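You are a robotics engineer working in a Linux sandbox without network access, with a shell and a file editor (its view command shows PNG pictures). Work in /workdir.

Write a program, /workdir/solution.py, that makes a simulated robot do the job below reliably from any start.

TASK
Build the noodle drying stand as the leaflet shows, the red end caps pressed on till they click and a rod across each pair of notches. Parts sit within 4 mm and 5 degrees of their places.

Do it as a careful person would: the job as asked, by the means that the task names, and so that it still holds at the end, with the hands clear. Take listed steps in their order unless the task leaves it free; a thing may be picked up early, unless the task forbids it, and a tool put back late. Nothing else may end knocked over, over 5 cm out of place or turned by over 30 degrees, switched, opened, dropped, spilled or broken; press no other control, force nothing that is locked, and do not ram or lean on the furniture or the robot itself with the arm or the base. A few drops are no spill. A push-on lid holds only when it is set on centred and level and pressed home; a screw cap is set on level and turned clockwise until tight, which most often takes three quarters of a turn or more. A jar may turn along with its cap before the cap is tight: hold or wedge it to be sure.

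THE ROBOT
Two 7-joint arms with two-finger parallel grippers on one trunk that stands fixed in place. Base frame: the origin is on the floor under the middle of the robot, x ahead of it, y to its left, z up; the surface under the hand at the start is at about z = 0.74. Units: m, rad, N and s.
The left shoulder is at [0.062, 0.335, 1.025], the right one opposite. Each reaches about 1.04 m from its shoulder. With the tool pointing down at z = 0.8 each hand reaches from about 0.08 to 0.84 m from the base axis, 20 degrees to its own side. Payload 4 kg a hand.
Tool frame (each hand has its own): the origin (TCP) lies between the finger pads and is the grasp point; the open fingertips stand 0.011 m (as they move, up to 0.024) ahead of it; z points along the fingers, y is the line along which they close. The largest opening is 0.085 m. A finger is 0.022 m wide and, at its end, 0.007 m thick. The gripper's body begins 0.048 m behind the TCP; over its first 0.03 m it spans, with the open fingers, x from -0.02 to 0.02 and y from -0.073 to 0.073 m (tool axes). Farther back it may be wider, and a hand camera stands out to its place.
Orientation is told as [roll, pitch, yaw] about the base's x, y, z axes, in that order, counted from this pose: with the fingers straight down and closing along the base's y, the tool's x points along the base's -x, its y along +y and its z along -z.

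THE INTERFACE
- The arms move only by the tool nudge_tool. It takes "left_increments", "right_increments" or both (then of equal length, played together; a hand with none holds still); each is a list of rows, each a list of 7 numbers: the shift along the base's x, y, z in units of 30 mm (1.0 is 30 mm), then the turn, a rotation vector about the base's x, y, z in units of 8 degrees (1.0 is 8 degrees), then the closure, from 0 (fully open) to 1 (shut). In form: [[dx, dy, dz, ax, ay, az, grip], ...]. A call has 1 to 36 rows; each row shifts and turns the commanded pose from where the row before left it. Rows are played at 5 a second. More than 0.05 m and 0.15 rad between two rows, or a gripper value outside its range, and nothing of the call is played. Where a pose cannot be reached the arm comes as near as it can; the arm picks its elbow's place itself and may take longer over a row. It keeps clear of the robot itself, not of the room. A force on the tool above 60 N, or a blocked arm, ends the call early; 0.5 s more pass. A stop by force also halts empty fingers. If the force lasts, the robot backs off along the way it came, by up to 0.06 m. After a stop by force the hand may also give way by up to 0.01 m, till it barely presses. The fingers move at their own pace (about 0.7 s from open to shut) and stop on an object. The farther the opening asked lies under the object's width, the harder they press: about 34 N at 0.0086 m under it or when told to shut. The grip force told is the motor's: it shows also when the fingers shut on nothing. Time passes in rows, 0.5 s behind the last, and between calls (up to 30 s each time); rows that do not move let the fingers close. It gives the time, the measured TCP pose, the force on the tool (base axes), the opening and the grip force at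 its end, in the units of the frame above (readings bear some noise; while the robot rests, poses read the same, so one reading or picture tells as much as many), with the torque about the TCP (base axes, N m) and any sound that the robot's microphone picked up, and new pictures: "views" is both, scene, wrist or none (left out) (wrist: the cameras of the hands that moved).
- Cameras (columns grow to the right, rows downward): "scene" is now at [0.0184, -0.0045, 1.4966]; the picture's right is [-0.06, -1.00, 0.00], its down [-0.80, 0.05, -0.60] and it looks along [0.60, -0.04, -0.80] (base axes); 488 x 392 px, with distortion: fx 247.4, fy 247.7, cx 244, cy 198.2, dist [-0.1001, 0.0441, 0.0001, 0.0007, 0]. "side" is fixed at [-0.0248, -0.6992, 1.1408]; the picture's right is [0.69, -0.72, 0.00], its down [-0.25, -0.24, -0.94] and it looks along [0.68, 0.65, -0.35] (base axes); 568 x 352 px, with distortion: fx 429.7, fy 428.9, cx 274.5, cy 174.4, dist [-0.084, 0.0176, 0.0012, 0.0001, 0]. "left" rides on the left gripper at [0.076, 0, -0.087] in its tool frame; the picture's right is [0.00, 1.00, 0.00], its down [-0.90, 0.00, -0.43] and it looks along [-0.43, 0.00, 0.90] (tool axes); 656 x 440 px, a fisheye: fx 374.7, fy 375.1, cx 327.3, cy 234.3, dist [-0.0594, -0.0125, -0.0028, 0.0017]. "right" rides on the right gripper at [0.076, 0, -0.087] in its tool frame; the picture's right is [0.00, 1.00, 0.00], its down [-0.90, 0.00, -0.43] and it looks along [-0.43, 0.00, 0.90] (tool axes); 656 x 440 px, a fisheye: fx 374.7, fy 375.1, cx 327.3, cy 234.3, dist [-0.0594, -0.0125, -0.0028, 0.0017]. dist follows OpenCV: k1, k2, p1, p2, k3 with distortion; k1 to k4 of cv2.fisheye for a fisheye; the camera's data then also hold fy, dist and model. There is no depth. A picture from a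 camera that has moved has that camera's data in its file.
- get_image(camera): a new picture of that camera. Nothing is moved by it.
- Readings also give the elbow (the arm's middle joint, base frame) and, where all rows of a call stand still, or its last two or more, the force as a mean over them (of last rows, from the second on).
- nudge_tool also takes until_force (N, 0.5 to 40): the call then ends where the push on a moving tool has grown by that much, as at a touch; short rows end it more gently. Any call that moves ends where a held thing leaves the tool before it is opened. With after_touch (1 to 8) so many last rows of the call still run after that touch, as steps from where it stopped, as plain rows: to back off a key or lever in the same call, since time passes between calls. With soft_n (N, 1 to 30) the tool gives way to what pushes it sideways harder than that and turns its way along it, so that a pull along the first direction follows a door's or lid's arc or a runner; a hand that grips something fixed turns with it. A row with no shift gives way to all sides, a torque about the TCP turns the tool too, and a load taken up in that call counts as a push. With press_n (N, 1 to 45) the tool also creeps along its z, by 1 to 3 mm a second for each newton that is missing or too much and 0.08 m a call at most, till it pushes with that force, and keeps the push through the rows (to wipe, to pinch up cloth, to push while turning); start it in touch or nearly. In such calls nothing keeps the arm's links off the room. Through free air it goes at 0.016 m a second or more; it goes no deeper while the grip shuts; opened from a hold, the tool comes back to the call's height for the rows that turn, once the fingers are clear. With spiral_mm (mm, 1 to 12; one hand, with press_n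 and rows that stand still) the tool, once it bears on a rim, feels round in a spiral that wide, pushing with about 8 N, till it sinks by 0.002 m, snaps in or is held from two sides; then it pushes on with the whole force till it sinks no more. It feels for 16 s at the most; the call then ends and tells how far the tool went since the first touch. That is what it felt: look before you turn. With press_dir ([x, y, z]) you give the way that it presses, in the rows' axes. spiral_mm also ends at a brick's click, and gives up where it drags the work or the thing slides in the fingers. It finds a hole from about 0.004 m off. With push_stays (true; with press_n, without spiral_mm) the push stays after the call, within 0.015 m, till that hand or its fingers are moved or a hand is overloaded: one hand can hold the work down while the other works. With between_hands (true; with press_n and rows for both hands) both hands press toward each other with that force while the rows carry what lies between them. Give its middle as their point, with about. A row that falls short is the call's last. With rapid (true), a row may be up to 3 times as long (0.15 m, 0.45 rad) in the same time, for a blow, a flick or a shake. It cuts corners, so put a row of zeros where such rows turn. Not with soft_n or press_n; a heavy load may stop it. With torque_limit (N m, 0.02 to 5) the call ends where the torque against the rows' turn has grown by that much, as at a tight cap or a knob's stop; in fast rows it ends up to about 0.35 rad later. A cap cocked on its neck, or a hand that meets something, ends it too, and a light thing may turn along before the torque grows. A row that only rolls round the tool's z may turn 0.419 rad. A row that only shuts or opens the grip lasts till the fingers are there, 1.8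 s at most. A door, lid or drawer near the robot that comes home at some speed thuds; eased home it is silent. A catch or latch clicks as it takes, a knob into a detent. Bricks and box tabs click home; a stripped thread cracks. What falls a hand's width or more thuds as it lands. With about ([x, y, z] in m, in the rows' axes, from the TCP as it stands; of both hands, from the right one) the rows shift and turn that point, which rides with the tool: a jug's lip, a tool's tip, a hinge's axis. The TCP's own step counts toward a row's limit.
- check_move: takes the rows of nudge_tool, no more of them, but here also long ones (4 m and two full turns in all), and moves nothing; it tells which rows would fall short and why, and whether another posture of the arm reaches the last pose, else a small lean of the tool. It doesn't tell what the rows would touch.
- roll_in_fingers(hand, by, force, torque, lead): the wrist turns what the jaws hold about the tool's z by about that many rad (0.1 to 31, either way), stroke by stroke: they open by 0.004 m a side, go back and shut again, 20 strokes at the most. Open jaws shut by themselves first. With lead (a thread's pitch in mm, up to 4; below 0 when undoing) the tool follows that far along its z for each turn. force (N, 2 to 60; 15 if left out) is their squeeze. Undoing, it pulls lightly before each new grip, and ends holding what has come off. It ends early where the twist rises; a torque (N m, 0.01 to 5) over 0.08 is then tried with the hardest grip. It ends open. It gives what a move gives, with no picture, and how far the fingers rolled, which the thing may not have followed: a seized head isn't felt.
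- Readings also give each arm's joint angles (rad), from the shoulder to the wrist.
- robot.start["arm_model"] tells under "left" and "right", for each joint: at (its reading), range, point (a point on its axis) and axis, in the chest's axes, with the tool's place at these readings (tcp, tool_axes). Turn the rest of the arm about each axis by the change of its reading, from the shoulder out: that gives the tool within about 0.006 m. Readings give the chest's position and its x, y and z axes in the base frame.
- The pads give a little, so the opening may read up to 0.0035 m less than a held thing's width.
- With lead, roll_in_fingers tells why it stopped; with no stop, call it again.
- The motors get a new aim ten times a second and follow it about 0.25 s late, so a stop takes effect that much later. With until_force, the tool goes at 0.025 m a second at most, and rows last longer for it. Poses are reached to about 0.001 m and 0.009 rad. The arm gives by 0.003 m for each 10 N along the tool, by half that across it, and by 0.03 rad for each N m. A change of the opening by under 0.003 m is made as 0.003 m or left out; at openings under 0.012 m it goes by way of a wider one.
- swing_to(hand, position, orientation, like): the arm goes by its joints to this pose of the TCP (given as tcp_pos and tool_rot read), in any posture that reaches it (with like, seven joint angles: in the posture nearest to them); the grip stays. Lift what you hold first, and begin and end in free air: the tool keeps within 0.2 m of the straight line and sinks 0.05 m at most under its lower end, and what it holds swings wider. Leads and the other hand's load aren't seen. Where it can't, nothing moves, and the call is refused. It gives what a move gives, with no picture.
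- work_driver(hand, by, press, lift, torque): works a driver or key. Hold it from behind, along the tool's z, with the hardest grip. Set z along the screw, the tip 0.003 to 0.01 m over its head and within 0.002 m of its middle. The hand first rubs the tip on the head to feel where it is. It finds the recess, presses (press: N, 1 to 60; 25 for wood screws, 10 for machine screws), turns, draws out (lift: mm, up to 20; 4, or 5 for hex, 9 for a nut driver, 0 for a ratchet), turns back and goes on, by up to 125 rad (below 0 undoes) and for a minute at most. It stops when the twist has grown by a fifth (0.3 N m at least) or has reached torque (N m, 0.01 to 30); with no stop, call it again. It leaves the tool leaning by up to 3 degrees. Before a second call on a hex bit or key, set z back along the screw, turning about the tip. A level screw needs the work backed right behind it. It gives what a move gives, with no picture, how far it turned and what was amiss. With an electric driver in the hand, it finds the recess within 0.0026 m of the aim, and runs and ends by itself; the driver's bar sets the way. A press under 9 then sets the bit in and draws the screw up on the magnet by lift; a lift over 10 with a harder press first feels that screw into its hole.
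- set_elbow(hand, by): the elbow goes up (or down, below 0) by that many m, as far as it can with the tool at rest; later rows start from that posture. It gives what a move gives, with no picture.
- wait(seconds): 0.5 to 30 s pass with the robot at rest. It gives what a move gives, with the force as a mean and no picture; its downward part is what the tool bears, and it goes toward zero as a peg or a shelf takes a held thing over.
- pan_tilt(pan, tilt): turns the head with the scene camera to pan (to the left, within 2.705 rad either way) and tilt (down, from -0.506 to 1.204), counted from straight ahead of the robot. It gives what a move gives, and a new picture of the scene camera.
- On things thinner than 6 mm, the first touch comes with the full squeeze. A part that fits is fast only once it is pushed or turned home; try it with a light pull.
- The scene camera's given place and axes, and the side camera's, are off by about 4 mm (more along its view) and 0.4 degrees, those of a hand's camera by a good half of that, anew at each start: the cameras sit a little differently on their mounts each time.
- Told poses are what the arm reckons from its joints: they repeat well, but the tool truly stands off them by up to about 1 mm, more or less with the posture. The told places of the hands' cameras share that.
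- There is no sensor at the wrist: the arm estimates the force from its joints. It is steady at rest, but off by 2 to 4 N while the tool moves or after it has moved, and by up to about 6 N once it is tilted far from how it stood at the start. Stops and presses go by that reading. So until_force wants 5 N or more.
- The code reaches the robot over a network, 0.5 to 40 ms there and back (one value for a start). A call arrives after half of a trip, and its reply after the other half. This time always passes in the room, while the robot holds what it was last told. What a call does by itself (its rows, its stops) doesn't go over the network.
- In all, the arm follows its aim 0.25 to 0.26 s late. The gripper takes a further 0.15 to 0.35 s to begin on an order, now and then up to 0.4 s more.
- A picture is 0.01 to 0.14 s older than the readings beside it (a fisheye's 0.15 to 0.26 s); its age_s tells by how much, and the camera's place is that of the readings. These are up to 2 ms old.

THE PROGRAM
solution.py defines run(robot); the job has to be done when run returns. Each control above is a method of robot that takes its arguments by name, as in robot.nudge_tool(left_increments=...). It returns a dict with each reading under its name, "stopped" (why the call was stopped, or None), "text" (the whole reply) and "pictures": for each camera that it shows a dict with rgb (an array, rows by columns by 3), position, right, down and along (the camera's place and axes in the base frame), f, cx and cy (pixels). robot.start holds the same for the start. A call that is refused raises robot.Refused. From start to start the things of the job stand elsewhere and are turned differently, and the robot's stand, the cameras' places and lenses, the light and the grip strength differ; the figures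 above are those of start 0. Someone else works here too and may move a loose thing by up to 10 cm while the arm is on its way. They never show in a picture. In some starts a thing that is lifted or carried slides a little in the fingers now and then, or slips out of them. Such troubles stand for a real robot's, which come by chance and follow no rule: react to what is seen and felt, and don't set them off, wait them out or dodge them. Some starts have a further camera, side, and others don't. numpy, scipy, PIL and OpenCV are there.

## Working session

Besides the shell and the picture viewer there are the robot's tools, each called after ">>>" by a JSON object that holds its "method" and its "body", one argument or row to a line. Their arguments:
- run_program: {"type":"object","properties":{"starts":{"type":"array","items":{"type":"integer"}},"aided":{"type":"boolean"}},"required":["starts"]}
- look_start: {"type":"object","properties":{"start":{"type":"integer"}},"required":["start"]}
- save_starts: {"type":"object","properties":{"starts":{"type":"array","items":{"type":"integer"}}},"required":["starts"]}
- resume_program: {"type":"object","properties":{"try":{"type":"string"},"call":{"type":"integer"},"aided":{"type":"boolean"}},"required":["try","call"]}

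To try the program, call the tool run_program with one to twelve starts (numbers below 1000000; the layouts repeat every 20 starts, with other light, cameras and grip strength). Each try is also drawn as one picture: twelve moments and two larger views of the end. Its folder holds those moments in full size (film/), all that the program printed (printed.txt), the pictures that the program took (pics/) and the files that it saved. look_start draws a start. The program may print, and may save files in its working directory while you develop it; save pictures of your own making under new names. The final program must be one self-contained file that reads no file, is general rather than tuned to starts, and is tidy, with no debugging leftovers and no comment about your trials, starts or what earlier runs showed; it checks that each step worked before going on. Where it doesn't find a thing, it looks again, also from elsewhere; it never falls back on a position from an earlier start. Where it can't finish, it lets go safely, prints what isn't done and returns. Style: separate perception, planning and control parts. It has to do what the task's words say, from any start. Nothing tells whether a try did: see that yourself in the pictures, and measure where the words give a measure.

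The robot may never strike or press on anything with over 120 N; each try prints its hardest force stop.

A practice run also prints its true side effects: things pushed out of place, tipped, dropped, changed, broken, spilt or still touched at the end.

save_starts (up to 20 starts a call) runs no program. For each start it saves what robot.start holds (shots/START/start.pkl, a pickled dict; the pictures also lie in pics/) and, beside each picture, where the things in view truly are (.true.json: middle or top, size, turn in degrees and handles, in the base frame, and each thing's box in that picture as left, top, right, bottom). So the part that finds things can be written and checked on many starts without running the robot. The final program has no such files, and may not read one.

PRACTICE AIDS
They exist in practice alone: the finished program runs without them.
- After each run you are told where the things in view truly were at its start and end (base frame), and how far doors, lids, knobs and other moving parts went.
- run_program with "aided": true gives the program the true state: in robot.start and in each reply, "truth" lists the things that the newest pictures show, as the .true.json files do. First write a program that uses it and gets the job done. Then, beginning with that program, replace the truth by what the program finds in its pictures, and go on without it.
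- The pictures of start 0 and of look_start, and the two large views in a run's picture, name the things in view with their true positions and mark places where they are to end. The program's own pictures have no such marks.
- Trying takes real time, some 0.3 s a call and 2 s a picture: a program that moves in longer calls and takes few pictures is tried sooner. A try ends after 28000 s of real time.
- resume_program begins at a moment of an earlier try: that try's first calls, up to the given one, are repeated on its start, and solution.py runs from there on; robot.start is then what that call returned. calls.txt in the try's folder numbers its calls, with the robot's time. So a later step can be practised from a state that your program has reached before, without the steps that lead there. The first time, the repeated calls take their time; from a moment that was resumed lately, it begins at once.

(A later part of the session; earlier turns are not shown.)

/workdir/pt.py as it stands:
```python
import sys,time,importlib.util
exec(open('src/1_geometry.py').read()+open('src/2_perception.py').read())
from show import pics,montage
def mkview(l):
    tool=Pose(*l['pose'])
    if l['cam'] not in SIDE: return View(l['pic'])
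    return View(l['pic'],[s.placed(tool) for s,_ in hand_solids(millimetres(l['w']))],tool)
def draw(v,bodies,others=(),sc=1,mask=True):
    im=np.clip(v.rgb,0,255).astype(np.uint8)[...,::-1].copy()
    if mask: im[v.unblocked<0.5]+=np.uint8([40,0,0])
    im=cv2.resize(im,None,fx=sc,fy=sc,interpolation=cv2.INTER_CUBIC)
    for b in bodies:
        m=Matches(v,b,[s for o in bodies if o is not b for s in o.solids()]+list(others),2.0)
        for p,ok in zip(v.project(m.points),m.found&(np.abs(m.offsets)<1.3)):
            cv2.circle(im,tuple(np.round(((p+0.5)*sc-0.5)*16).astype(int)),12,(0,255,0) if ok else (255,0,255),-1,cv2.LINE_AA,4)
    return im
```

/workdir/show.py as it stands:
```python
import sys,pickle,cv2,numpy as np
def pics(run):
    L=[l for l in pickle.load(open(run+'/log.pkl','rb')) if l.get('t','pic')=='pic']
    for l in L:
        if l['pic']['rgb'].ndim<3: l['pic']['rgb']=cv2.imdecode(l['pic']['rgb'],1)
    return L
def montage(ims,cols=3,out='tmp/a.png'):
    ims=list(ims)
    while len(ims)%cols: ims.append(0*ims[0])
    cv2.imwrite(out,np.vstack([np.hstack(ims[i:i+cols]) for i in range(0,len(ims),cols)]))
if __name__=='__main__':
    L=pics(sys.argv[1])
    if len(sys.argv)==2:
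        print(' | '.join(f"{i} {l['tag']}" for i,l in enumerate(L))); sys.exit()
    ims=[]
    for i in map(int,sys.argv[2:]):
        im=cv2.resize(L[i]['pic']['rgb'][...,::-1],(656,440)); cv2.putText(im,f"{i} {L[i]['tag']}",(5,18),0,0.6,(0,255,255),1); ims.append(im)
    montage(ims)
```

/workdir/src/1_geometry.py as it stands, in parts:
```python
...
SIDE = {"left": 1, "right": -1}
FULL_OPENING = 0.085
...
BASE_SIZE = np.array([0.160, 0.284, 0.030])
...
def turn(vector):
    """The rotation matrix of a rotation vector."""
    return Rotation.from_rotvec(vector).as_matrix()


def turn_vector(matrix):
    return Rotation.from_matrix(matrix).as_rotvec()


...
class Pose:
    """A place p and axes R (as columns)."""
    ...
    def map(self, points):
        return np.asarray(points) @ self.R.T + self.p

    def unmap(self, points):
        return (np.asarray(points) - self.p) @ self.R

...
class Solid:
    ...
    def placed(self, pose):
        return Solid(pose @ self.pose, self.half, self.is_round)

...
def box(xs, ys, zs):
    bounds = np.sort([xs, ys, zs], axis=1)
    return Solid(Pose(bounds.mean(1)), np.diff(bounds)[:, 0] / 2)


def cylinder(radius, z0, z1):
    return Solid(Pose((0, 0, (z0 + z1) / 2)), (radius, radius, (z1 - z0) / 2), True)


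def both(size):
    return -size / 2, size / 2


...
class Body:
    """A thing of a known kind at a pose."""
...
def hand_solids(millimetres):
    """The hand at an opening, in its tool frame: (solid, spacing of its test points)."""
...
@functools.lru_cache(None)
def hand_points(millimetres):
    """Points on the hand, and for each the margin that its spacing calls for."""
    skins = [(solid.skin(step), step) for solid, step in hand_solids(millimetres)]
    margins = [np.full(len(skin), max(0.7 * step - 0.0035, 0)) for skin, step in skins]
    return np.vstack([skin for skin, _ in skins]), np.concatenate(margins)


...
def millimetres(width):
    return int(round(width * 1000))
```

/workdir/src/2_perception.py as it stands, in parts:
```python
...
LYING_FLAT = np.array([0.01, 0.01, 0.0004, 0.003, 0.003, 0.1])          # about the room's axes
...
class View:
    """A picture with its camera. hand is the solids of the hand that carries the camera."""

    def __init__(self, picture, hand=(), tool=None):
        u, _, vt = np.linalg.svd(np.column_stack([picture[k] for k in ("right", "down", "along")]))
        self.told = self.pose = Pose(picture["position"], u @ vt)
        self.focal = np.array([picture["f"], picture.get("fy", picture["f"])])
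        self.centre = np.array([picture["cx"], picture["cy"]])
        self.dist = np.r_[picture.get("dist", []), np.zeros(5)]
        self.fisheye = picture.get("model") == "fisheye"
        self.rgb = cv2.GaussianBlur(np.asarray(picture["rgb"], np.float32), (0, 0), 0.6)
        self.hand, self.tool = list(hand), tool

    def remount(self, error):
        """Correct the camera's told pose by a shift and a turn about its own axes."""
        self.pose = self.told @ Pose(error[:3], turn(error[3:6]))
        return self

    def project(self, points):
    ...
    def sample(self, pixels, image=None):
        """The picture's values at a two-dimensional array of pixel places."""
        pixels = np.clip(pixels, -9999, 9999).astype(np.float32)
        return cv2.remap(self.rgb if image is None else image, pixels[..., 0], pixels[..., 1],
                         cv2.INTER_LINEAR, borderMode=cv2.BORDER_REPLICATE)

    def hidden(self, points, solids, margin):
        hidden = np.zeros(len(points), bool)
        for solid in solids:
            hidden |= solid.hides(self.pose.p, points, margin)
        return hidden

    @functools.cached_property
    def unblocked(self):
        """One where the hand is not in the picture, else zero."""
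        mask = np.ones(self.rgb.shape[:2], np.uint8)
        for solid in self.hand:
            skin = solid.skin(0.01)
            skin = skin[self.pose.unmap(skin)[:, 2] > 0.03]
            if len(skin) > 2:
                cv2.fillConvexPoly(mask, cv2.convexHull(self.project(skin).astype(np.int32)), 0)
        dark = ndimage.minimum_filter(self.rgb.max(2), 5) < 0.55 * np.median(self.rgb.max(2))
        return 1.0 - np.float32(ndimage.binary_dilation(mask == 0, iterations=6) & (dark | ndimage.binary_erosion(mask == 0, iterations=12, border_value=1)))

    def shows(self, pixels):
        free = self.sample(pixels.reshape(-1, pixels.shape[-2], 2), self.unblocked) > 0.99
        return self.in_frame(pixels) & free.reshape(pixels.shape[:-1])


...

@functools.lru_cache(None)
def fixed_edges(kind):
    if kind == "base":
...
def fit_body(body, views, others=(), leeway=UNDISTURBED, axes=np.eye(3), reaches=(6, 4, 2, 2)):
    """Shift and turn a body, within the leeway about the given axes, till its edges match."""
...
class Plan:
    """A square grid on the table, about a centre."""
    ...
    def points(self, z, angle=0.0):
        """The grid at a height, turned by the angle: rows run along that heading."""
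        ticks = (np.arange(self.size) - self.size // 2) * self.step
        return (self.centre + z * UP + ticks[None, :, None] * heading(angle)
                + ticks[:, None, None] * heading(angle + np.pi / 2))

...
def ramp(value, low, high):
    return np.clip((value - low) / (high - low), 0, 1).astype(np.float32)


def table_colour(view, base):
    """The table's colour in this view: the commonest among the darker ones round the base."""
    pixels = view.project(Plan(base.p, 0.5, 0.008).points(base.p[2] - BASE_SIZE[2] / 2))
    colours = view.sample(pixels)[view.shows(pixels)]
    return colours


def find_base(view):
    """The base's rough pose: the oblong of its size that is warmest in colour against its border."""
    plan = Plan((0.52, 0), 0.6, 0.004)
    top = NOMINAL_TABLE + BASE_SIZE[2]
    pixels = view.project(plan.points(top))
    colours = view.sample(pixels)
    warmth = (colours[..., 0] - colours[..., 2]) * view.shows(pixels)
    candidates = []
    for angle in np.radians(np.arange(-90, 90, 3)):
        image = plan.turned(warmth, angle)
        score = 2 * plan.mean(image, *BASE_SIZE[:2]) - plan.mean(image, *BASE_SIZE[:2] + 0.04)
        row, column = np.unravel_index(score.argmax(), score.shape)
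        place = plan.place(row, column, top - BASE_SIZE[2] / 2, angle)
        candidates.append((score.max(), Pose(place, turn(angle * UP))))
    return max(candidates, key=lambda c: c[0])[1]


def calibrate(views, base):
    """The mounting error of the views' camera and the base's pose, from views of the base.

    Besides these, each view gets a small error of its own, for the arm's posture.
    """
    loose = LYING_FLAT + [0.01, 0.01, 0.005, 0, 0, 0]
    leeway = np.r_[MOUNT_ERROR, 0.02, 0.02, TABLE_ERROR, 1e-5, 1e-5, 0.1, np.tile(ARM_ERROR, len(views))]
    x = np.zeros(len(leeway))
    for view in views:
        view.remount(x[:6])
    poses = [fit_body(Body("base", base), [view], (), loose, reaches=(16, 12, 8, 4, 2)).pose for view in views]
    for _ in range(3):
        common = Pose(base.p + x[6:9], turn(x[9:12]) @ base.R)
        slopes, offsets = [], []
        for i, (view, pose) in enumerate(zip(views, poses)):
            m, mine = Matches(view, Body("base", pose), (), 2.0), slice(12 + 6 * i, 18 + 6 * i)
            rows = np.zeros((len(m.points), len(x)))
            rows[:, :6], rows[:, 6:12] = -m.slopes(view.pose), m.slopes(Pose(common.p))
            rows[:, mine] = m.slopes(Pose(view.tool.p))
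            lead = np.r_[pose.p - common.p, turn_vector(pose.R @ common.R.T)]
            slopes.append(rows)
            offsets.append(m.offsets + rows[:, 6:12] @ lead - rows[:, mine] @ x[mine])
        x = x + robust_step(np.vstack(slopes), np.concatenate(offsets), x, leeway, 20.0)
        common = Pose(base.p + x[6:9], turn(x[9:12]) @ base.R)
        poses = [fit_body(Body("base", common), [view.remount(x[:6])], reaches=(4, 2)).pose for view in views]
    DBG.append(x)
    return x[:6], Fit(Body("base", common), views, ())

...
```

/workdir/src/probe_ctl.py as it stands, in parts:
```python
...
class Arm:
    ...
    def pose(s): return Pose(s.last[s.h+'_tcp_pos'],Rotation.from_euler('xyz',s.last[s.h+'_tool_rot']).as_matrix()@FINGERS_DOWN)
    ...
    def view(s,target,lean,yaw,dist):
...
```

```bash
cd /workdir; python - <<'E'
s=open('src/2_perception.py').read()
a=s.index('    @functools.cached_property\n    def unblocked'); b=s.index('    def shows(')
s=s[:a]+'''    @functools.cached_property
    def unblocked(self):
        """One where the hand's own fingers are not in the picture, else zero."""
        mask = np.ones(self.rgb.shape[:2], np.float32)
        for solid, _ in finger_solids(millimetres(self.opening)) if self.tool else ():
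            skin = self.tool.map(solid.skin(0.01))
            skin = skin[self.pose.unmap(skin)[:, 2] > 0.03]
            if len(skin) > 2:
                cv2.fillConvexPoly(mask, cv2.convexHull(self.project(skin).astype(np.int32)), 0)
        return cv2.erode(mask, np.ones((9, 9), np.uint8))

'''+s[b:]
s=s.replace('''hand is the solids of the hand that carries the camera."""

    def __init__(self, picture, hand=(), tool=None):''','''A hand's picture also has that hand's pose and opening."""

    def __init__(self, picture, tool=None, opening=0.0):''').replace("self.hand, self.tool = list(hand), tool","self.tool, self.opening = tool, opening")
s=s.replace('''        self.pose = self.told @ Pose(error[:3], turn(error[3:6]))
''','''        self.pose = self.told @ Pose(error[:3], turn(error[3:6]))
        self.__dict__.pop("unblocked", None)
''')
s=s.replace('''    poses = [fit_body(Body("base", base), [view], (), loose, reaches=(16, 12, 8, 4, 2)).pose for view in views]
''','''    fits = [fit_body(Body("base", base), [view], (), loose, reaches=(12, 8, 6, 4, 2)) for view in views]
    used = [(view, fit.pose) for view, fit in zip(views, fits) if fit.sides > 0.8 and fit.count > 60]
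    if len(used) < 5:
        return None
    views, poses = zip(*used)
''')
a=s.index('def table_colour('); b=s.index('def find_base(')
s=s[:a]+'''def colour_map(view, points):
    """The view's colours at a grid of points, and where it shows them."""
    pixels = view.project(points)
    return view.sample(pixels), view.shows(pixels)


class Palette:
    """Tells materials by their colour against the table's, as one camera sees it."""

    def __init__(self, views, base):
        grid = Plan(base.p, 0.3, 0.005).points(base.p[2] - BASE_SIZE[2] / 2)
        inside = np.abs(base.unmap(grid)[..., :2]) - BASE_SIZE[:2] / 2
        beside = (inside[..., 0] < 0) & (inside[..., 1] > 0.02)
        colours = np.vstack([colours[shown & beside] for colours, shown in (colour_map(v, grid) for v in views)])
        low, high = np.percentile(colours[:, 0], (20, 50))
        self.table = np.median(colours[(colours[:, 0] >= low) & (colours[:, 0] <= high)], axis=0)

    def split(self, colours):
        """Brightness in red, redness and blueness, as logarithms against the table's."""
        r, g, b = np.moveaxis(np.log((colours + 4) / (self.table + 4)), -1, 0)
        return r, r - g, b - g

    def wood(self, colours):
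        bright, red, blue = self.split(colours)
        return ramp(bright, 0.0, 0.25) * ramp(-blue, 0.02, 0.1) * ramp(-np.abs(red - 0.1), -0.45, -0.35)

    def red(self, colours):
        _, red, blue = self.split(colours)
        return ramp(red, 0.45, 0.7) * ramp(-blue, -0.45, -0.3)

    def white(self, colours):
        bright, red, blue = self.split(colours)
        return ramp(bright, 0.15, 0.4) * ramp(blue - red, 0.1, 0.2)

    def thing(self, colours):
        """Anything coloured that is not the table; white and grey are dust, paper and walls."""
        bright, red, blue = self.split(colours)
        grey = np.hypot(red + 0.15, blue - 0.08) < 0.13
        return ((bright > 0.3) | (np.hypot(red, blue) > 0.25)) & ~grey & (colours.max(-1) > 0.6 * self.table.max())


'''+s[b:]
s=s.replace('''    pixels = view.project(plan.points(top))
    colours = view.sample(pixels)
    warmth = (colours[..., 0] - colours[..., 2]) * view.shows(pixels)
''','''    colours, shown = colour_map(view, plan.points(top))
    warmth = (colours[..., 0] - colours[..., 2]) * shown
''')
open('src/2_perception.py','w').write(s)
s=open('src/1_geometry.py').read()
a=s.index('@functools.lru_cache(None)\ndef hand_solids'); b=s.index('@functools.lru_cache(None)\ndef hand_points')
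s=s[:a]+'''# The hand in its tool frame, as (solid, spacing of its test points).
HAND_BODY = [
    (box(both(0.060), both(0.084), (-0.100, -0.046)), 0.010),
    (cylinder(0.040, -0.250, -0.100), 0.016),
    (cylinder(0.050, -0.360, -0.250), 0.024),
    (box((0.030, 0.097), both(0.040), (-0.115, -0.082)), 0.010),
    (box((0.030, 0.075), both(0.094), (-0.170, -0.115)), 0.014),
    (box((-0.060, -0.030), both(0.030), (-0.118, -0.082)), 0.012),
]
FINGER_WIDTH = 0.022


def fingertip(opening):
    """How far ahead of the TCP the fingers end."""
    return 0.024 - 0.013 * (opening / FULL_OPENING) ** 3


def finger_solids(opening_mm):
    gap, tip = opening_mm / 2000, fingertip(opening_mm / 1000)
    return [solid for s in (1, -1) for solid in (
        (box(both(FINGER_WIDTH), (s * gap, s * (gap + 0.007)), (tip - 0.006, tip)), 0.004),
        (box(both(FINGER_WIDTH), (s * gap, s * (gap + 0.013)), (tip - 0.036, tip - 0.006)), 0.005),
        (box(both(0.040), (s * gap, s * (gap + 0.032)), (tip - 0.054, tip - 0.036)), 0.007),
        (box(both(0.040), (s * max(gap, 0.014), s * (gap + 0.040)), (-0.050, tip - 0.054)), 0.008),
        (box(both(0.040), (s * 0.040, s * max(0.068, gap + 0.032)), (-0.095, -0.050)), 0.010),
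    )]


'''+s[b:]
s=s.replace("def hand_points(millimetres):","def hand_points(opening_mm):").replace("in hand_solids(millimetres)]","in HAND_BODY + finger_solids(opening_mm)]")
open('src/1_geometry.py','w').write(s)
s=open('pt.py').read().replace("return View(l['pic'],[s.placed(tool) for s,_ in hand_solids(millimetres(l['w']))],tool)","return View(l['pic'],tool,l['w'])")
s+='''
def setup(r):
    L=pics(r); out={}
    for h in SIDE:
        V=[mkview(l) for l in L if l['cam']==h]
        b=fit_body(Body('base',find_base(V[0])),V[:1],(),LYING_FLAT,reaches=(12,8,6,4,2)).pose
        x,f=calibrate(V,b)
        for v in V: v.remount(x)
        out[h]=(V,f.pose,Palette(V,f.pose),x)
    return L,out
'''
open('pt.py','w').write(s)
E
cat > t2.py <<'E'
exec(open('pt.py').read())
ims=[]
for r in (2,6,8,11,15):
    L,o=setup(f'runs/012_start{r}'); T=[t for t in L[0]['truth'] if t['name']=='wooden base'][0]
    for h,(V,b,P,x) in o.items():
        print(r,h,np.round(x*1e3,1),np.round((b.p-T['centre'])*1e3,1),np.round(np.degrees(turn_vector(b.R)[2]),2),T['yaw']+90,P.table.round(),[int(Palette([v],b).table[0]) for v in V[:7]])
        if r in (2,8,15):
            v=V[6 if h=='right' else 7]; im=np.dstack([P.white(v.rgb),P.wood(v.rgb),P.red(v.rgb)])*255; im[(im.max(2)<60)&P.thing(v.rgb)]=(0,140,200); im[~P.thing(v.rgb)]*=0.5
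            ims.append(im.astype(np.uint8))
montage(ims)
E
python t2.py
```

```text
2 left [ 2.  -0.2  5.1  3.7 -3.7 -8.8] [-0.7 -2.5 -1. ] -0.69 -1.0 [70. 55. 44.] [78, 73, 69, 75, 68, 67, 69]
2 right [-0.7 -1.2  2.  -3.9  0.2  2.2] [ 0.1 -0.1 -1.3] -0.9 -1.0 [78. 62. 49.] [78, 87, 69, 75, 82, 85, 70]
6 left [ 2.9 -0.5  1.6 -0.   2.4  5.1] [ 0.5 -0.4 -0.4] -1.72 -2.0 [70. 59. 50.] [73, 84, 68, 64, 76, 74, 70]
6 right [ 0.2  2.  -2.5 -1.5 -2.8 -2. ] [ 0.2  0.4 -0.7] -1.67 -2.0 [77. 64. 56.] [74, 78, 69, 81, 82, 94, 77]
8 left [-0.6 -0.4 -3.3 -1.3  6.  -1.3] [-0.6 -0.2 -0.7] 0.01 0.0 [86. 74. 61.] [101, 105, 81, 78, 81, 76, 86]
8 right [-0.6  1.  -1.1  3.3 -4.7  3.2] [-1.  -0.1 -0.5] 0.02 0.0 [80. 66. 56.] [75, 75, 79, 79, 81, 91, 80]
11 left [-0.8  1.3 -0.1 -5.1 -0.   2. ] [-0.1 -0.9 -0.8] -3.37 -3.0 [68. 55. 46.] [83, 75, 68, 61, 70, 73, 70]
11 right [-0.6 -0.8  0.1 -0.2 -2.1 -4.2] [-0.2 -0.6 -1.6] -3.32 -3.0 [81. 64. 51.] [89, 87, 68, 81, 82, 75, 78]
15 left [ 1.3 -2.6  6.9 -0.  -1.3 -3.5] [ 0.7 -0.6 -0.8] 1.29 1.0 [95. 78. 64.] [95, 87, 96, 91, 102, 98, 92]
15 right [-0.3 -0.  -2.5 -3.5 -3.9 -1.6] [ 0.3 -0.3 -0.6] 1.36 1.0 [98. 79. 65.] [84, 94, 104, 95, 104, 88, 97]
```

View /workdir/tmp/a.png

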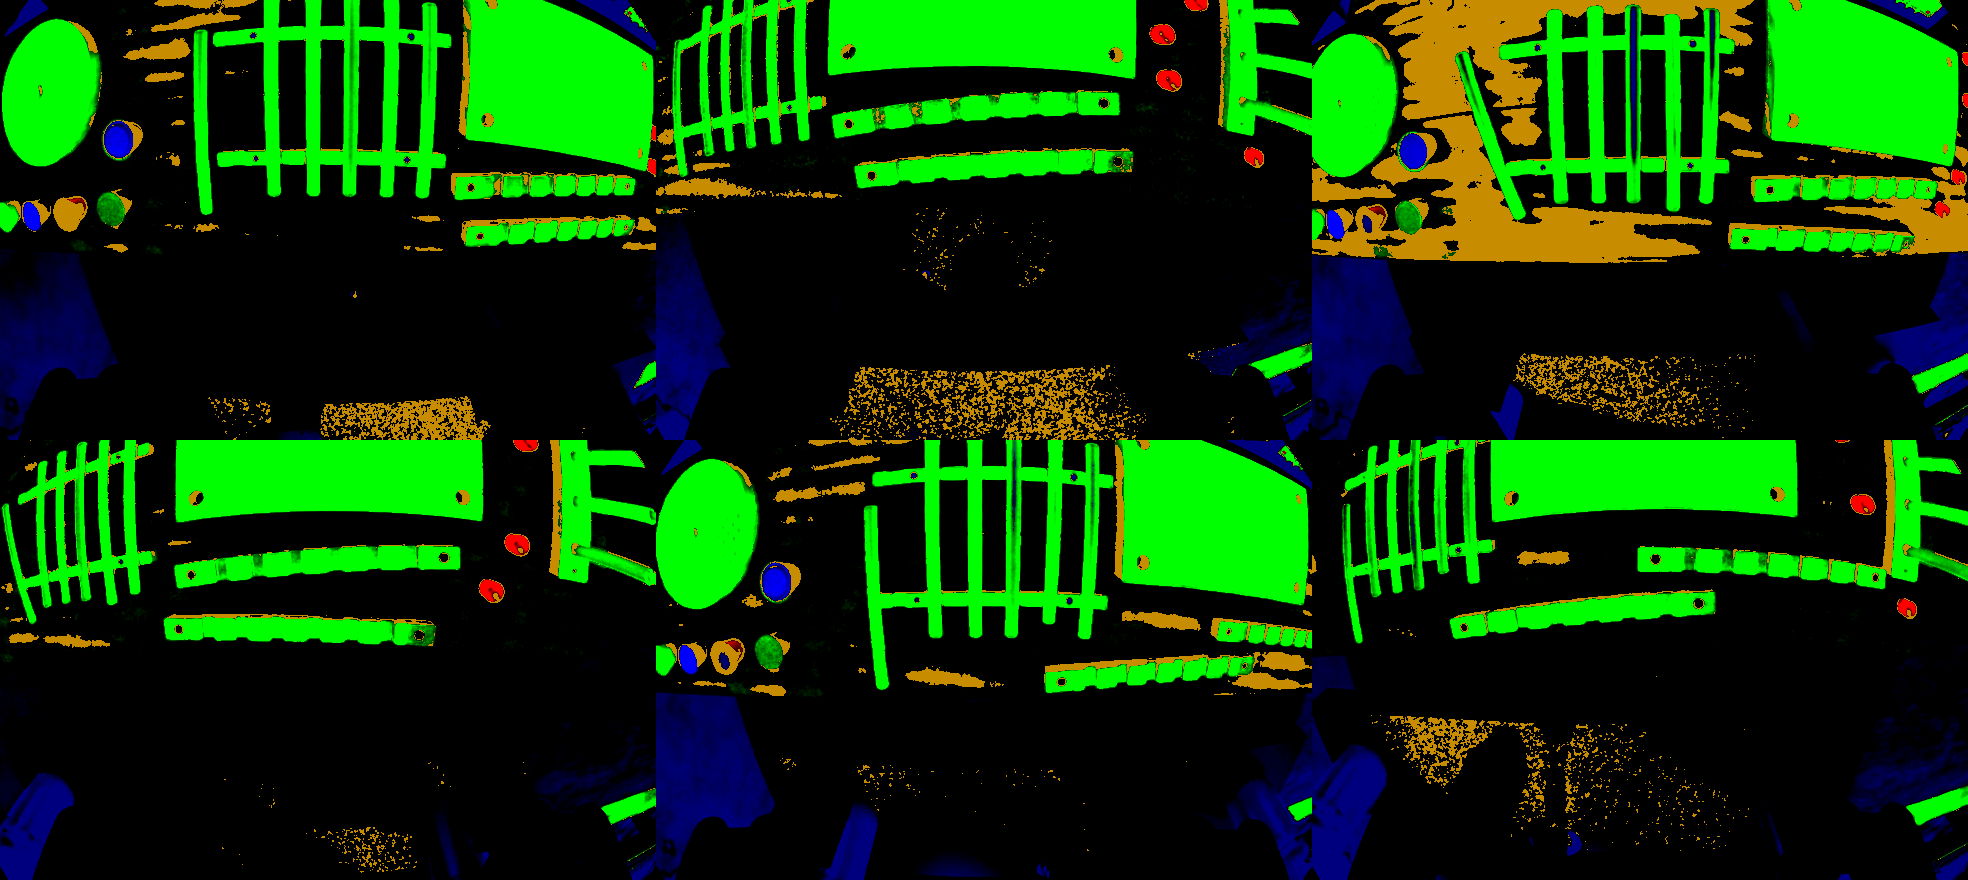

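```bash
cd /workdir; ls; ls src runs; cat src/1_geometry.py
```

```text
camlib.py
exp1.py
exp2.py
exp3.py
exp4.py
exp5.py
exp6.py
exp7.py
ik_test.py
jl.py
lib0.py
m1.py
m2.py
m3.py
m4.py
mk.sh
pics
pt.py
runs
shots
show.py
solution.py
src
start0
t1.py
t2.py
tmp
tools_util.py
up.py
runs:
003_start0
004_start0
005_start0
006_start0
007_start0
008_start0
009_start3
009_start5
010_start10
010_start12
010_start14
010_start23
010_start25
010_start43
010_start6
010_start7
011_start11
011_start15
011_start2
011_start6
011_start8
012_start11
012_start15
012_start2
012_start6
012_start8

src:
1_geometry.py
2_perception.py
probe_ctl.py
"""Build the noodle drying stand: posts, rails, clicked caps, rods.

The file has five parts: geometry, perception, planning, control and the job.
Units are m, rad and N; poses are in the robot's base frame unless told otherwise.
"""
import functools
import itertools

import cv2
import numpy as np
from scipy import ndimage
from scipy.optimize import least_squares
from scipy.spatial import cKDTree
from scipy.spatial.transform import Rotation

# =============================================================================
# Geometry: poses, solids and the shapes of the kit and of the hand
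# =============================================================================

X, Y, UP = np.eye(3)
FINGERS_DOWN = np.diag([-1.0, 1.0, -1.0])
SIDE = {"left": 1, "right": -1}
FULL_OPENING = 0.085
NOMINAL_TABLE = 0.74

BASE_SIZE = np.array([0.160, 0.284, 0.030])
HOLE_X, HOLE_Y, HOLE_RADIUS, HOLE_DEPTH = 0.060, 0.122, 0.0082, 0.025
POST_LENGTH, POST_RADIUS, PIN_LENGTH, PIN_RADIUS = 0.183, 0.008, 0.033, 0.005
RAIL_LENGTH, RAIL_WIDTH, RAIL_HEIGHT = 0.276, 0.022, 0.020
NOTCHES = np.arange(-2.5, 3) * 0.036
NOTCH_WIDTH, NOTCH_DEPTH = 0.014, 0.008
CAP_LENGTH, CAP_RADIUS = 0.022, 0.011
ROD_LENGTH, ROD_RADIUS = 0.190, 0.006
LEAFLET_WIDTH, LEAFLET_HEIGHT, LEAFLET_LEAN = 0.420, 0.297, 0.436


def unit(v):
    return v / (np.linalg.norm(v, axis=-1, keepdims=True) + 1e-12)


def turn(vector):
    """The rotation matrix of a rotation vector."""
    return Rotation.from_rotvec(vector).as_matrix()


def turn_vector(matrix):
    return Rotation.from_matrix(matrix).as_rotvec()


def wrap(angle):
    return (angle + np.pi) % (2 * np.pi) - np.pi


def heading(angle):
    return np.array([np.cos(angle), np.sin(angle), 0.0])


def axes_along(z, x=UP):
    """Axes with the given z, and with x as near to the given x as it can be."""
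    z = unit(np.asarray(z, float))
    y = np.cross(z, x)
    y = unit(y if np.linalg.norm(y) > 1e-6 else np.cross(z, X))
    return np.column_stack([np.cross(y, z), y, z])


def tool_axes(lean, yaw):
    """Fingers down, turned about the vertical by yaw, then leant by a level rotation vector."""
    return turn(lean) @ turn(yaw * UP) @ FINGERS_DOWN


def lean_and_yaw(axes):
    """The inverse of tool_axes."""
    hinge = np.cross(-UP, axes[:, 2])
    lean = unit(hinge) * np.arctan2(np.linalg.norm(hinge), -axes[2, 2])
    level = turn(-lean) @ axes @ FINGERS_DOWN
    return lean, np.arctan2(level[1, 0], level[0, 0])


class Pose:
    """A place p and axes R (as columns)."""

    def __init__(self, p=(0, 0, 0), R=np.eye(3)):
        self.p, self.R = np.array(p, float), np.array(R, float)

    def __matmul__(self, other):
        return Pose(self.map(other.p), self.R @ other.R)

    @property
    def axis(self):
        return self.R[:, 2]

    def inverse(self):
        return Pose(-self.p @ self.R, self.R.T)

    def map(self, points):
        return np.asarray(points) @ self.R.T + self.p

    def unmap(self, points):
        return (np.asarray(points) - self.p) @ self.R

    def shifted(self, vector):
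        return Pose(self.p + vector, self.R)

    def spun(self, vector):
        """Turned about its own axes."""
        return Pose(self.p, self.R @ turn(vector))


class Solid:
    """A box, or a cylinder along its z, given by its half sizes."""

    def __init__(self, pose, half, is_round=False):
        self.pose, self.half, self.is_round = pose, np.array(half, float), is_round

    def placed(self, pose):
        return Solid(pose @ self.pose, self.half, self.is_round)

    def distance(self, points):
        """Signed distance from each point to the surface."""
        q = self.pose.unmap(points)
        if self.is_round:
            parts = [np.hypot(q[:, 0], q[:, 1]) - self.half[0], np.abs(q[:, 2]) - self.half[2]]
        else:
            parts = [np.abs(q[:, i]) - self.half[i] for i in range(3)]
        outside = np.sqrt(sum(np.maximum(d, 0) ** 2 for d in parts))
        return outside + np.minimum(functools.reduce(np.maximum, parts), 0)

    def hides(self, eye, points, margin=0.0):
        """Whether the solid, grown by margin, lies between the eye and each point."""
        start = self.pose.unmap(eye)
        ray = self.pose.unmap(points) - start + 1e-12
        half = self.half + margin
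        low, high = (-half - start) / ray, (half - start) / ray
        enter, leave = np.minimum(low, high), np.maximum(low, high)
        if self.is_round:
            a, b = ray[:, 0] ** 2 + ray[:, 1] ** 2, ray[:, :2] @ start[:2]
            root = np.sqrt(np.maximum(b * b - a * (start[:2] @ start[:2] - half[0] ** 2), 0))
            enter[:, 0], leave[:, 0] = (-b - root) / a, (-b + root) / a
        return np.maximum(enter.max(1), 0) < np.minimum(leave.min(1), 1)

    def skin(self, step):
        """Points on the surface, about step apart."""
        ticks = [np.linspace(-h, h, int(np.ceil(2 * h / step)) + 1) for h in self.half]
        grid = np.stack(np.meshgrid(*ticks, indexing="ij"), -1).reshape(-1, 3)
        grid = grid[(np.abs(grid) > self.half - 1e-9).any(1)]
        if self.is_round:
            radial = grid[:, :2]
            grid[:, :2] = unit(radial) * np.abs(radial).max(1, keepdims=True)
        return self.pose.map(grid)


def box(xs, ys, zs):
    bounds = np.sort([xs, ys, zs], axis=1)
    return Solid(Pose(bounds.mean(1)), np.diff(bounds)[:, 0] / 2)


def cylinder(radius, z0, z1):
    return Solid(Pose((0, 0, (z0 + z1) / 2)), (radius, radius, (z1 - z0) / 2), True)


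def both(size):
    return -size / 2, size / 2


def rail_teeth():
    """The stretches along a rail that are not cut by a notch."""
    cuts = np.add.outer(NOTCHES, both(NOTCH_WIDTH)).ravel()
    return np.r_[-RAIL_LENGTH / 2, cuts, RAIL_LENGTH / 2].reshape(-1, 2)


SHOULDER = POST_LENGTH / 2 - PIN_LENGTH
NOTCH_FLOOR = RAIL_HEIGHT / 2 - NOTCH_DEPTH

# A part's z runs along its length, towards a post's pin and a cap's closed end.
# A rail's notches open towards its x. The leaflet stands on its origin and leans to its x.
SOLIDS = {
    "base": [box(*map(both, BASE_SIZE))],
    "post": [cylinder(POST_RADIUS, -POST_LENGTH / 2, SHOULDER),
             cylinder(PIN_RADIUS, SHOULDER, POST_LENGTH / 2)],
    "rail": [box((-RAIL_HEIGHT / 2, NOTCH_FLOOR), both(RAIL_WIDTH), both(RAIL_LENGTH))]
    + [box(both(RAIL_HEIGHT), both(RAIL_WIDTH), tooth) for tooth in rail_teeth()],
    "cap": [cylinder(CAP_RADIUS, *both(CAP_LENGTH))],
    "rod": [cylinder(ROD_RADIUS, *both(ROD_LENGTH))],
    "leaflet": [box((0, 0.003), both(LEAFLET_WIDTH), (0, LEAFLET_HEIGHT))
                .placed(Pose(R=turn(LEAFLET_LEAN * Y)))],
}
THICKNESS = {"post": 2 * POST_RADIUS, "rail": RAIL_WIDTH, "cap": 2 * CAP_RADIUS, "rod": 2 * ROD_RADIUS}
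LENGTH = {"post": POST_LENGTH, "rail": RAIL_LENGTH, "cap": CAP_LENGTH, "rod": ROD_LENGTH}


def seats():
    """Where each part belongs, in the base's own frame, in the leaflet's order."""
    foot = BASE_SIZE[2] / 2 - HOLE_DEPTH
    rail = foot + POST_LENGTH - PIN_LENGTH + RAIL_HEIGHT / 2
    corners = [(x, y) for y in (HOLE_Y, -HOLE_Y) for x in (HOLE_X, -HOLE_X)]
    return {
        "post": [Pose((x, y, foot + POST_LENGTH / 2)) for x, y in corners],
        "rail": [Pose((x, 0, rail), axes_along(Y)) for x in (HOLE_X, -HOLE_X)],
        "cap": [Pose((x, y, rail + (RAIL_HEIGHT + CAP_LENGTH) / 2)) for x, y in corners],
        "rod": [Pose((0, y, rail + NOTCH_FLOOR + ROD_RADIUS), axes_along(X)) for y in NOTCHES],
    }


SEATS = seats()


class Body:
    """A thing of a known kind at a pose."""

    def __init__(self, kind, pose):
        self.kind, self.pose = kind, pose

    def solids(self):
        return [solid.placed(self.pose) for solid in SOLIDS[self.kind]]


# The hand in its tool frame, as (solid, spacing of its test points).
HAND_BODY = [
    (box(both(0.060), both(0.084), (-0.100, -0.046)), 0.010),
    (cylinder(0.040, -0.250, -0.100), 0.016),
    (cylinder(0.050, -0.360, -0.250), 0.024),
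    (box((0.030, 0.097), both(0.040), (-0.115, -0.082)), 0.010),
    (box((0.030, 0.075), both(0.094), (-0.170, -0.115)), 0.014),
    (box((-0.060, -0.030), both(0.030), (-0.118, -0.082)), 0.012),
]
FINGER_WIDTH = 0.022


def fingertip(opening):
    """How far ahead of the TCP the fingers end."""
    return 0.024 - 0.013 * (opening / FULL_OPENING) ** 3


def finger_solids(opening_mm):
    gap, tip = opening_mm / 2000, fingertip(opening_mm / 1000)
    return [solid for s in (1, -1) for solid in (
        (box(both(FINGER_WIDTH), (s * gap, s * (gap + 0.007)), (tip - 0.006, tip)), 0.004),
        (box(both(FINGER_WIDTH), (s * gap, s * (gap + 0.013)), (tip - 0.036, tip - 0.006)), 0.005),
        (box(both(0.040), (s * gap, s * (gap + 0.032)), (tip - 0.054, tip - 0.036)), 0.007),
        (box(both(0.040), (s * max(gap, 0.014), s * (gap + 0.040)), (-0.050, tip - 0.054)), 0.008),
        (box(both(0.040), (s * 0.040, s * max(0.068, gap + 0.032)), (-0.095, -0.050)), 0.010),
    )]


@functools.lru_cache(None)
def hand_points(opening_mm):
    """Points on the hand, and for each the margin that its spacing calls for."""
    skins = [(solid.skin(step), step) for solid, step in HAND_BODY + finger_solids(opening_mm)]
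    margins = [np.full(len(skin), max(0.7 * step - 0.0035, 0)) for skin, step in skins]
    return np.vstack([skin for skin, _ in skins]), np.concatenate(margins)


@functools.lru_cache(None)
def part_points(kind):
    return np.vstack([solid.skin(0.008) for solid in SOLIDS[kind]])


def millimetres(width):
    return int(round(width * 1000))
```

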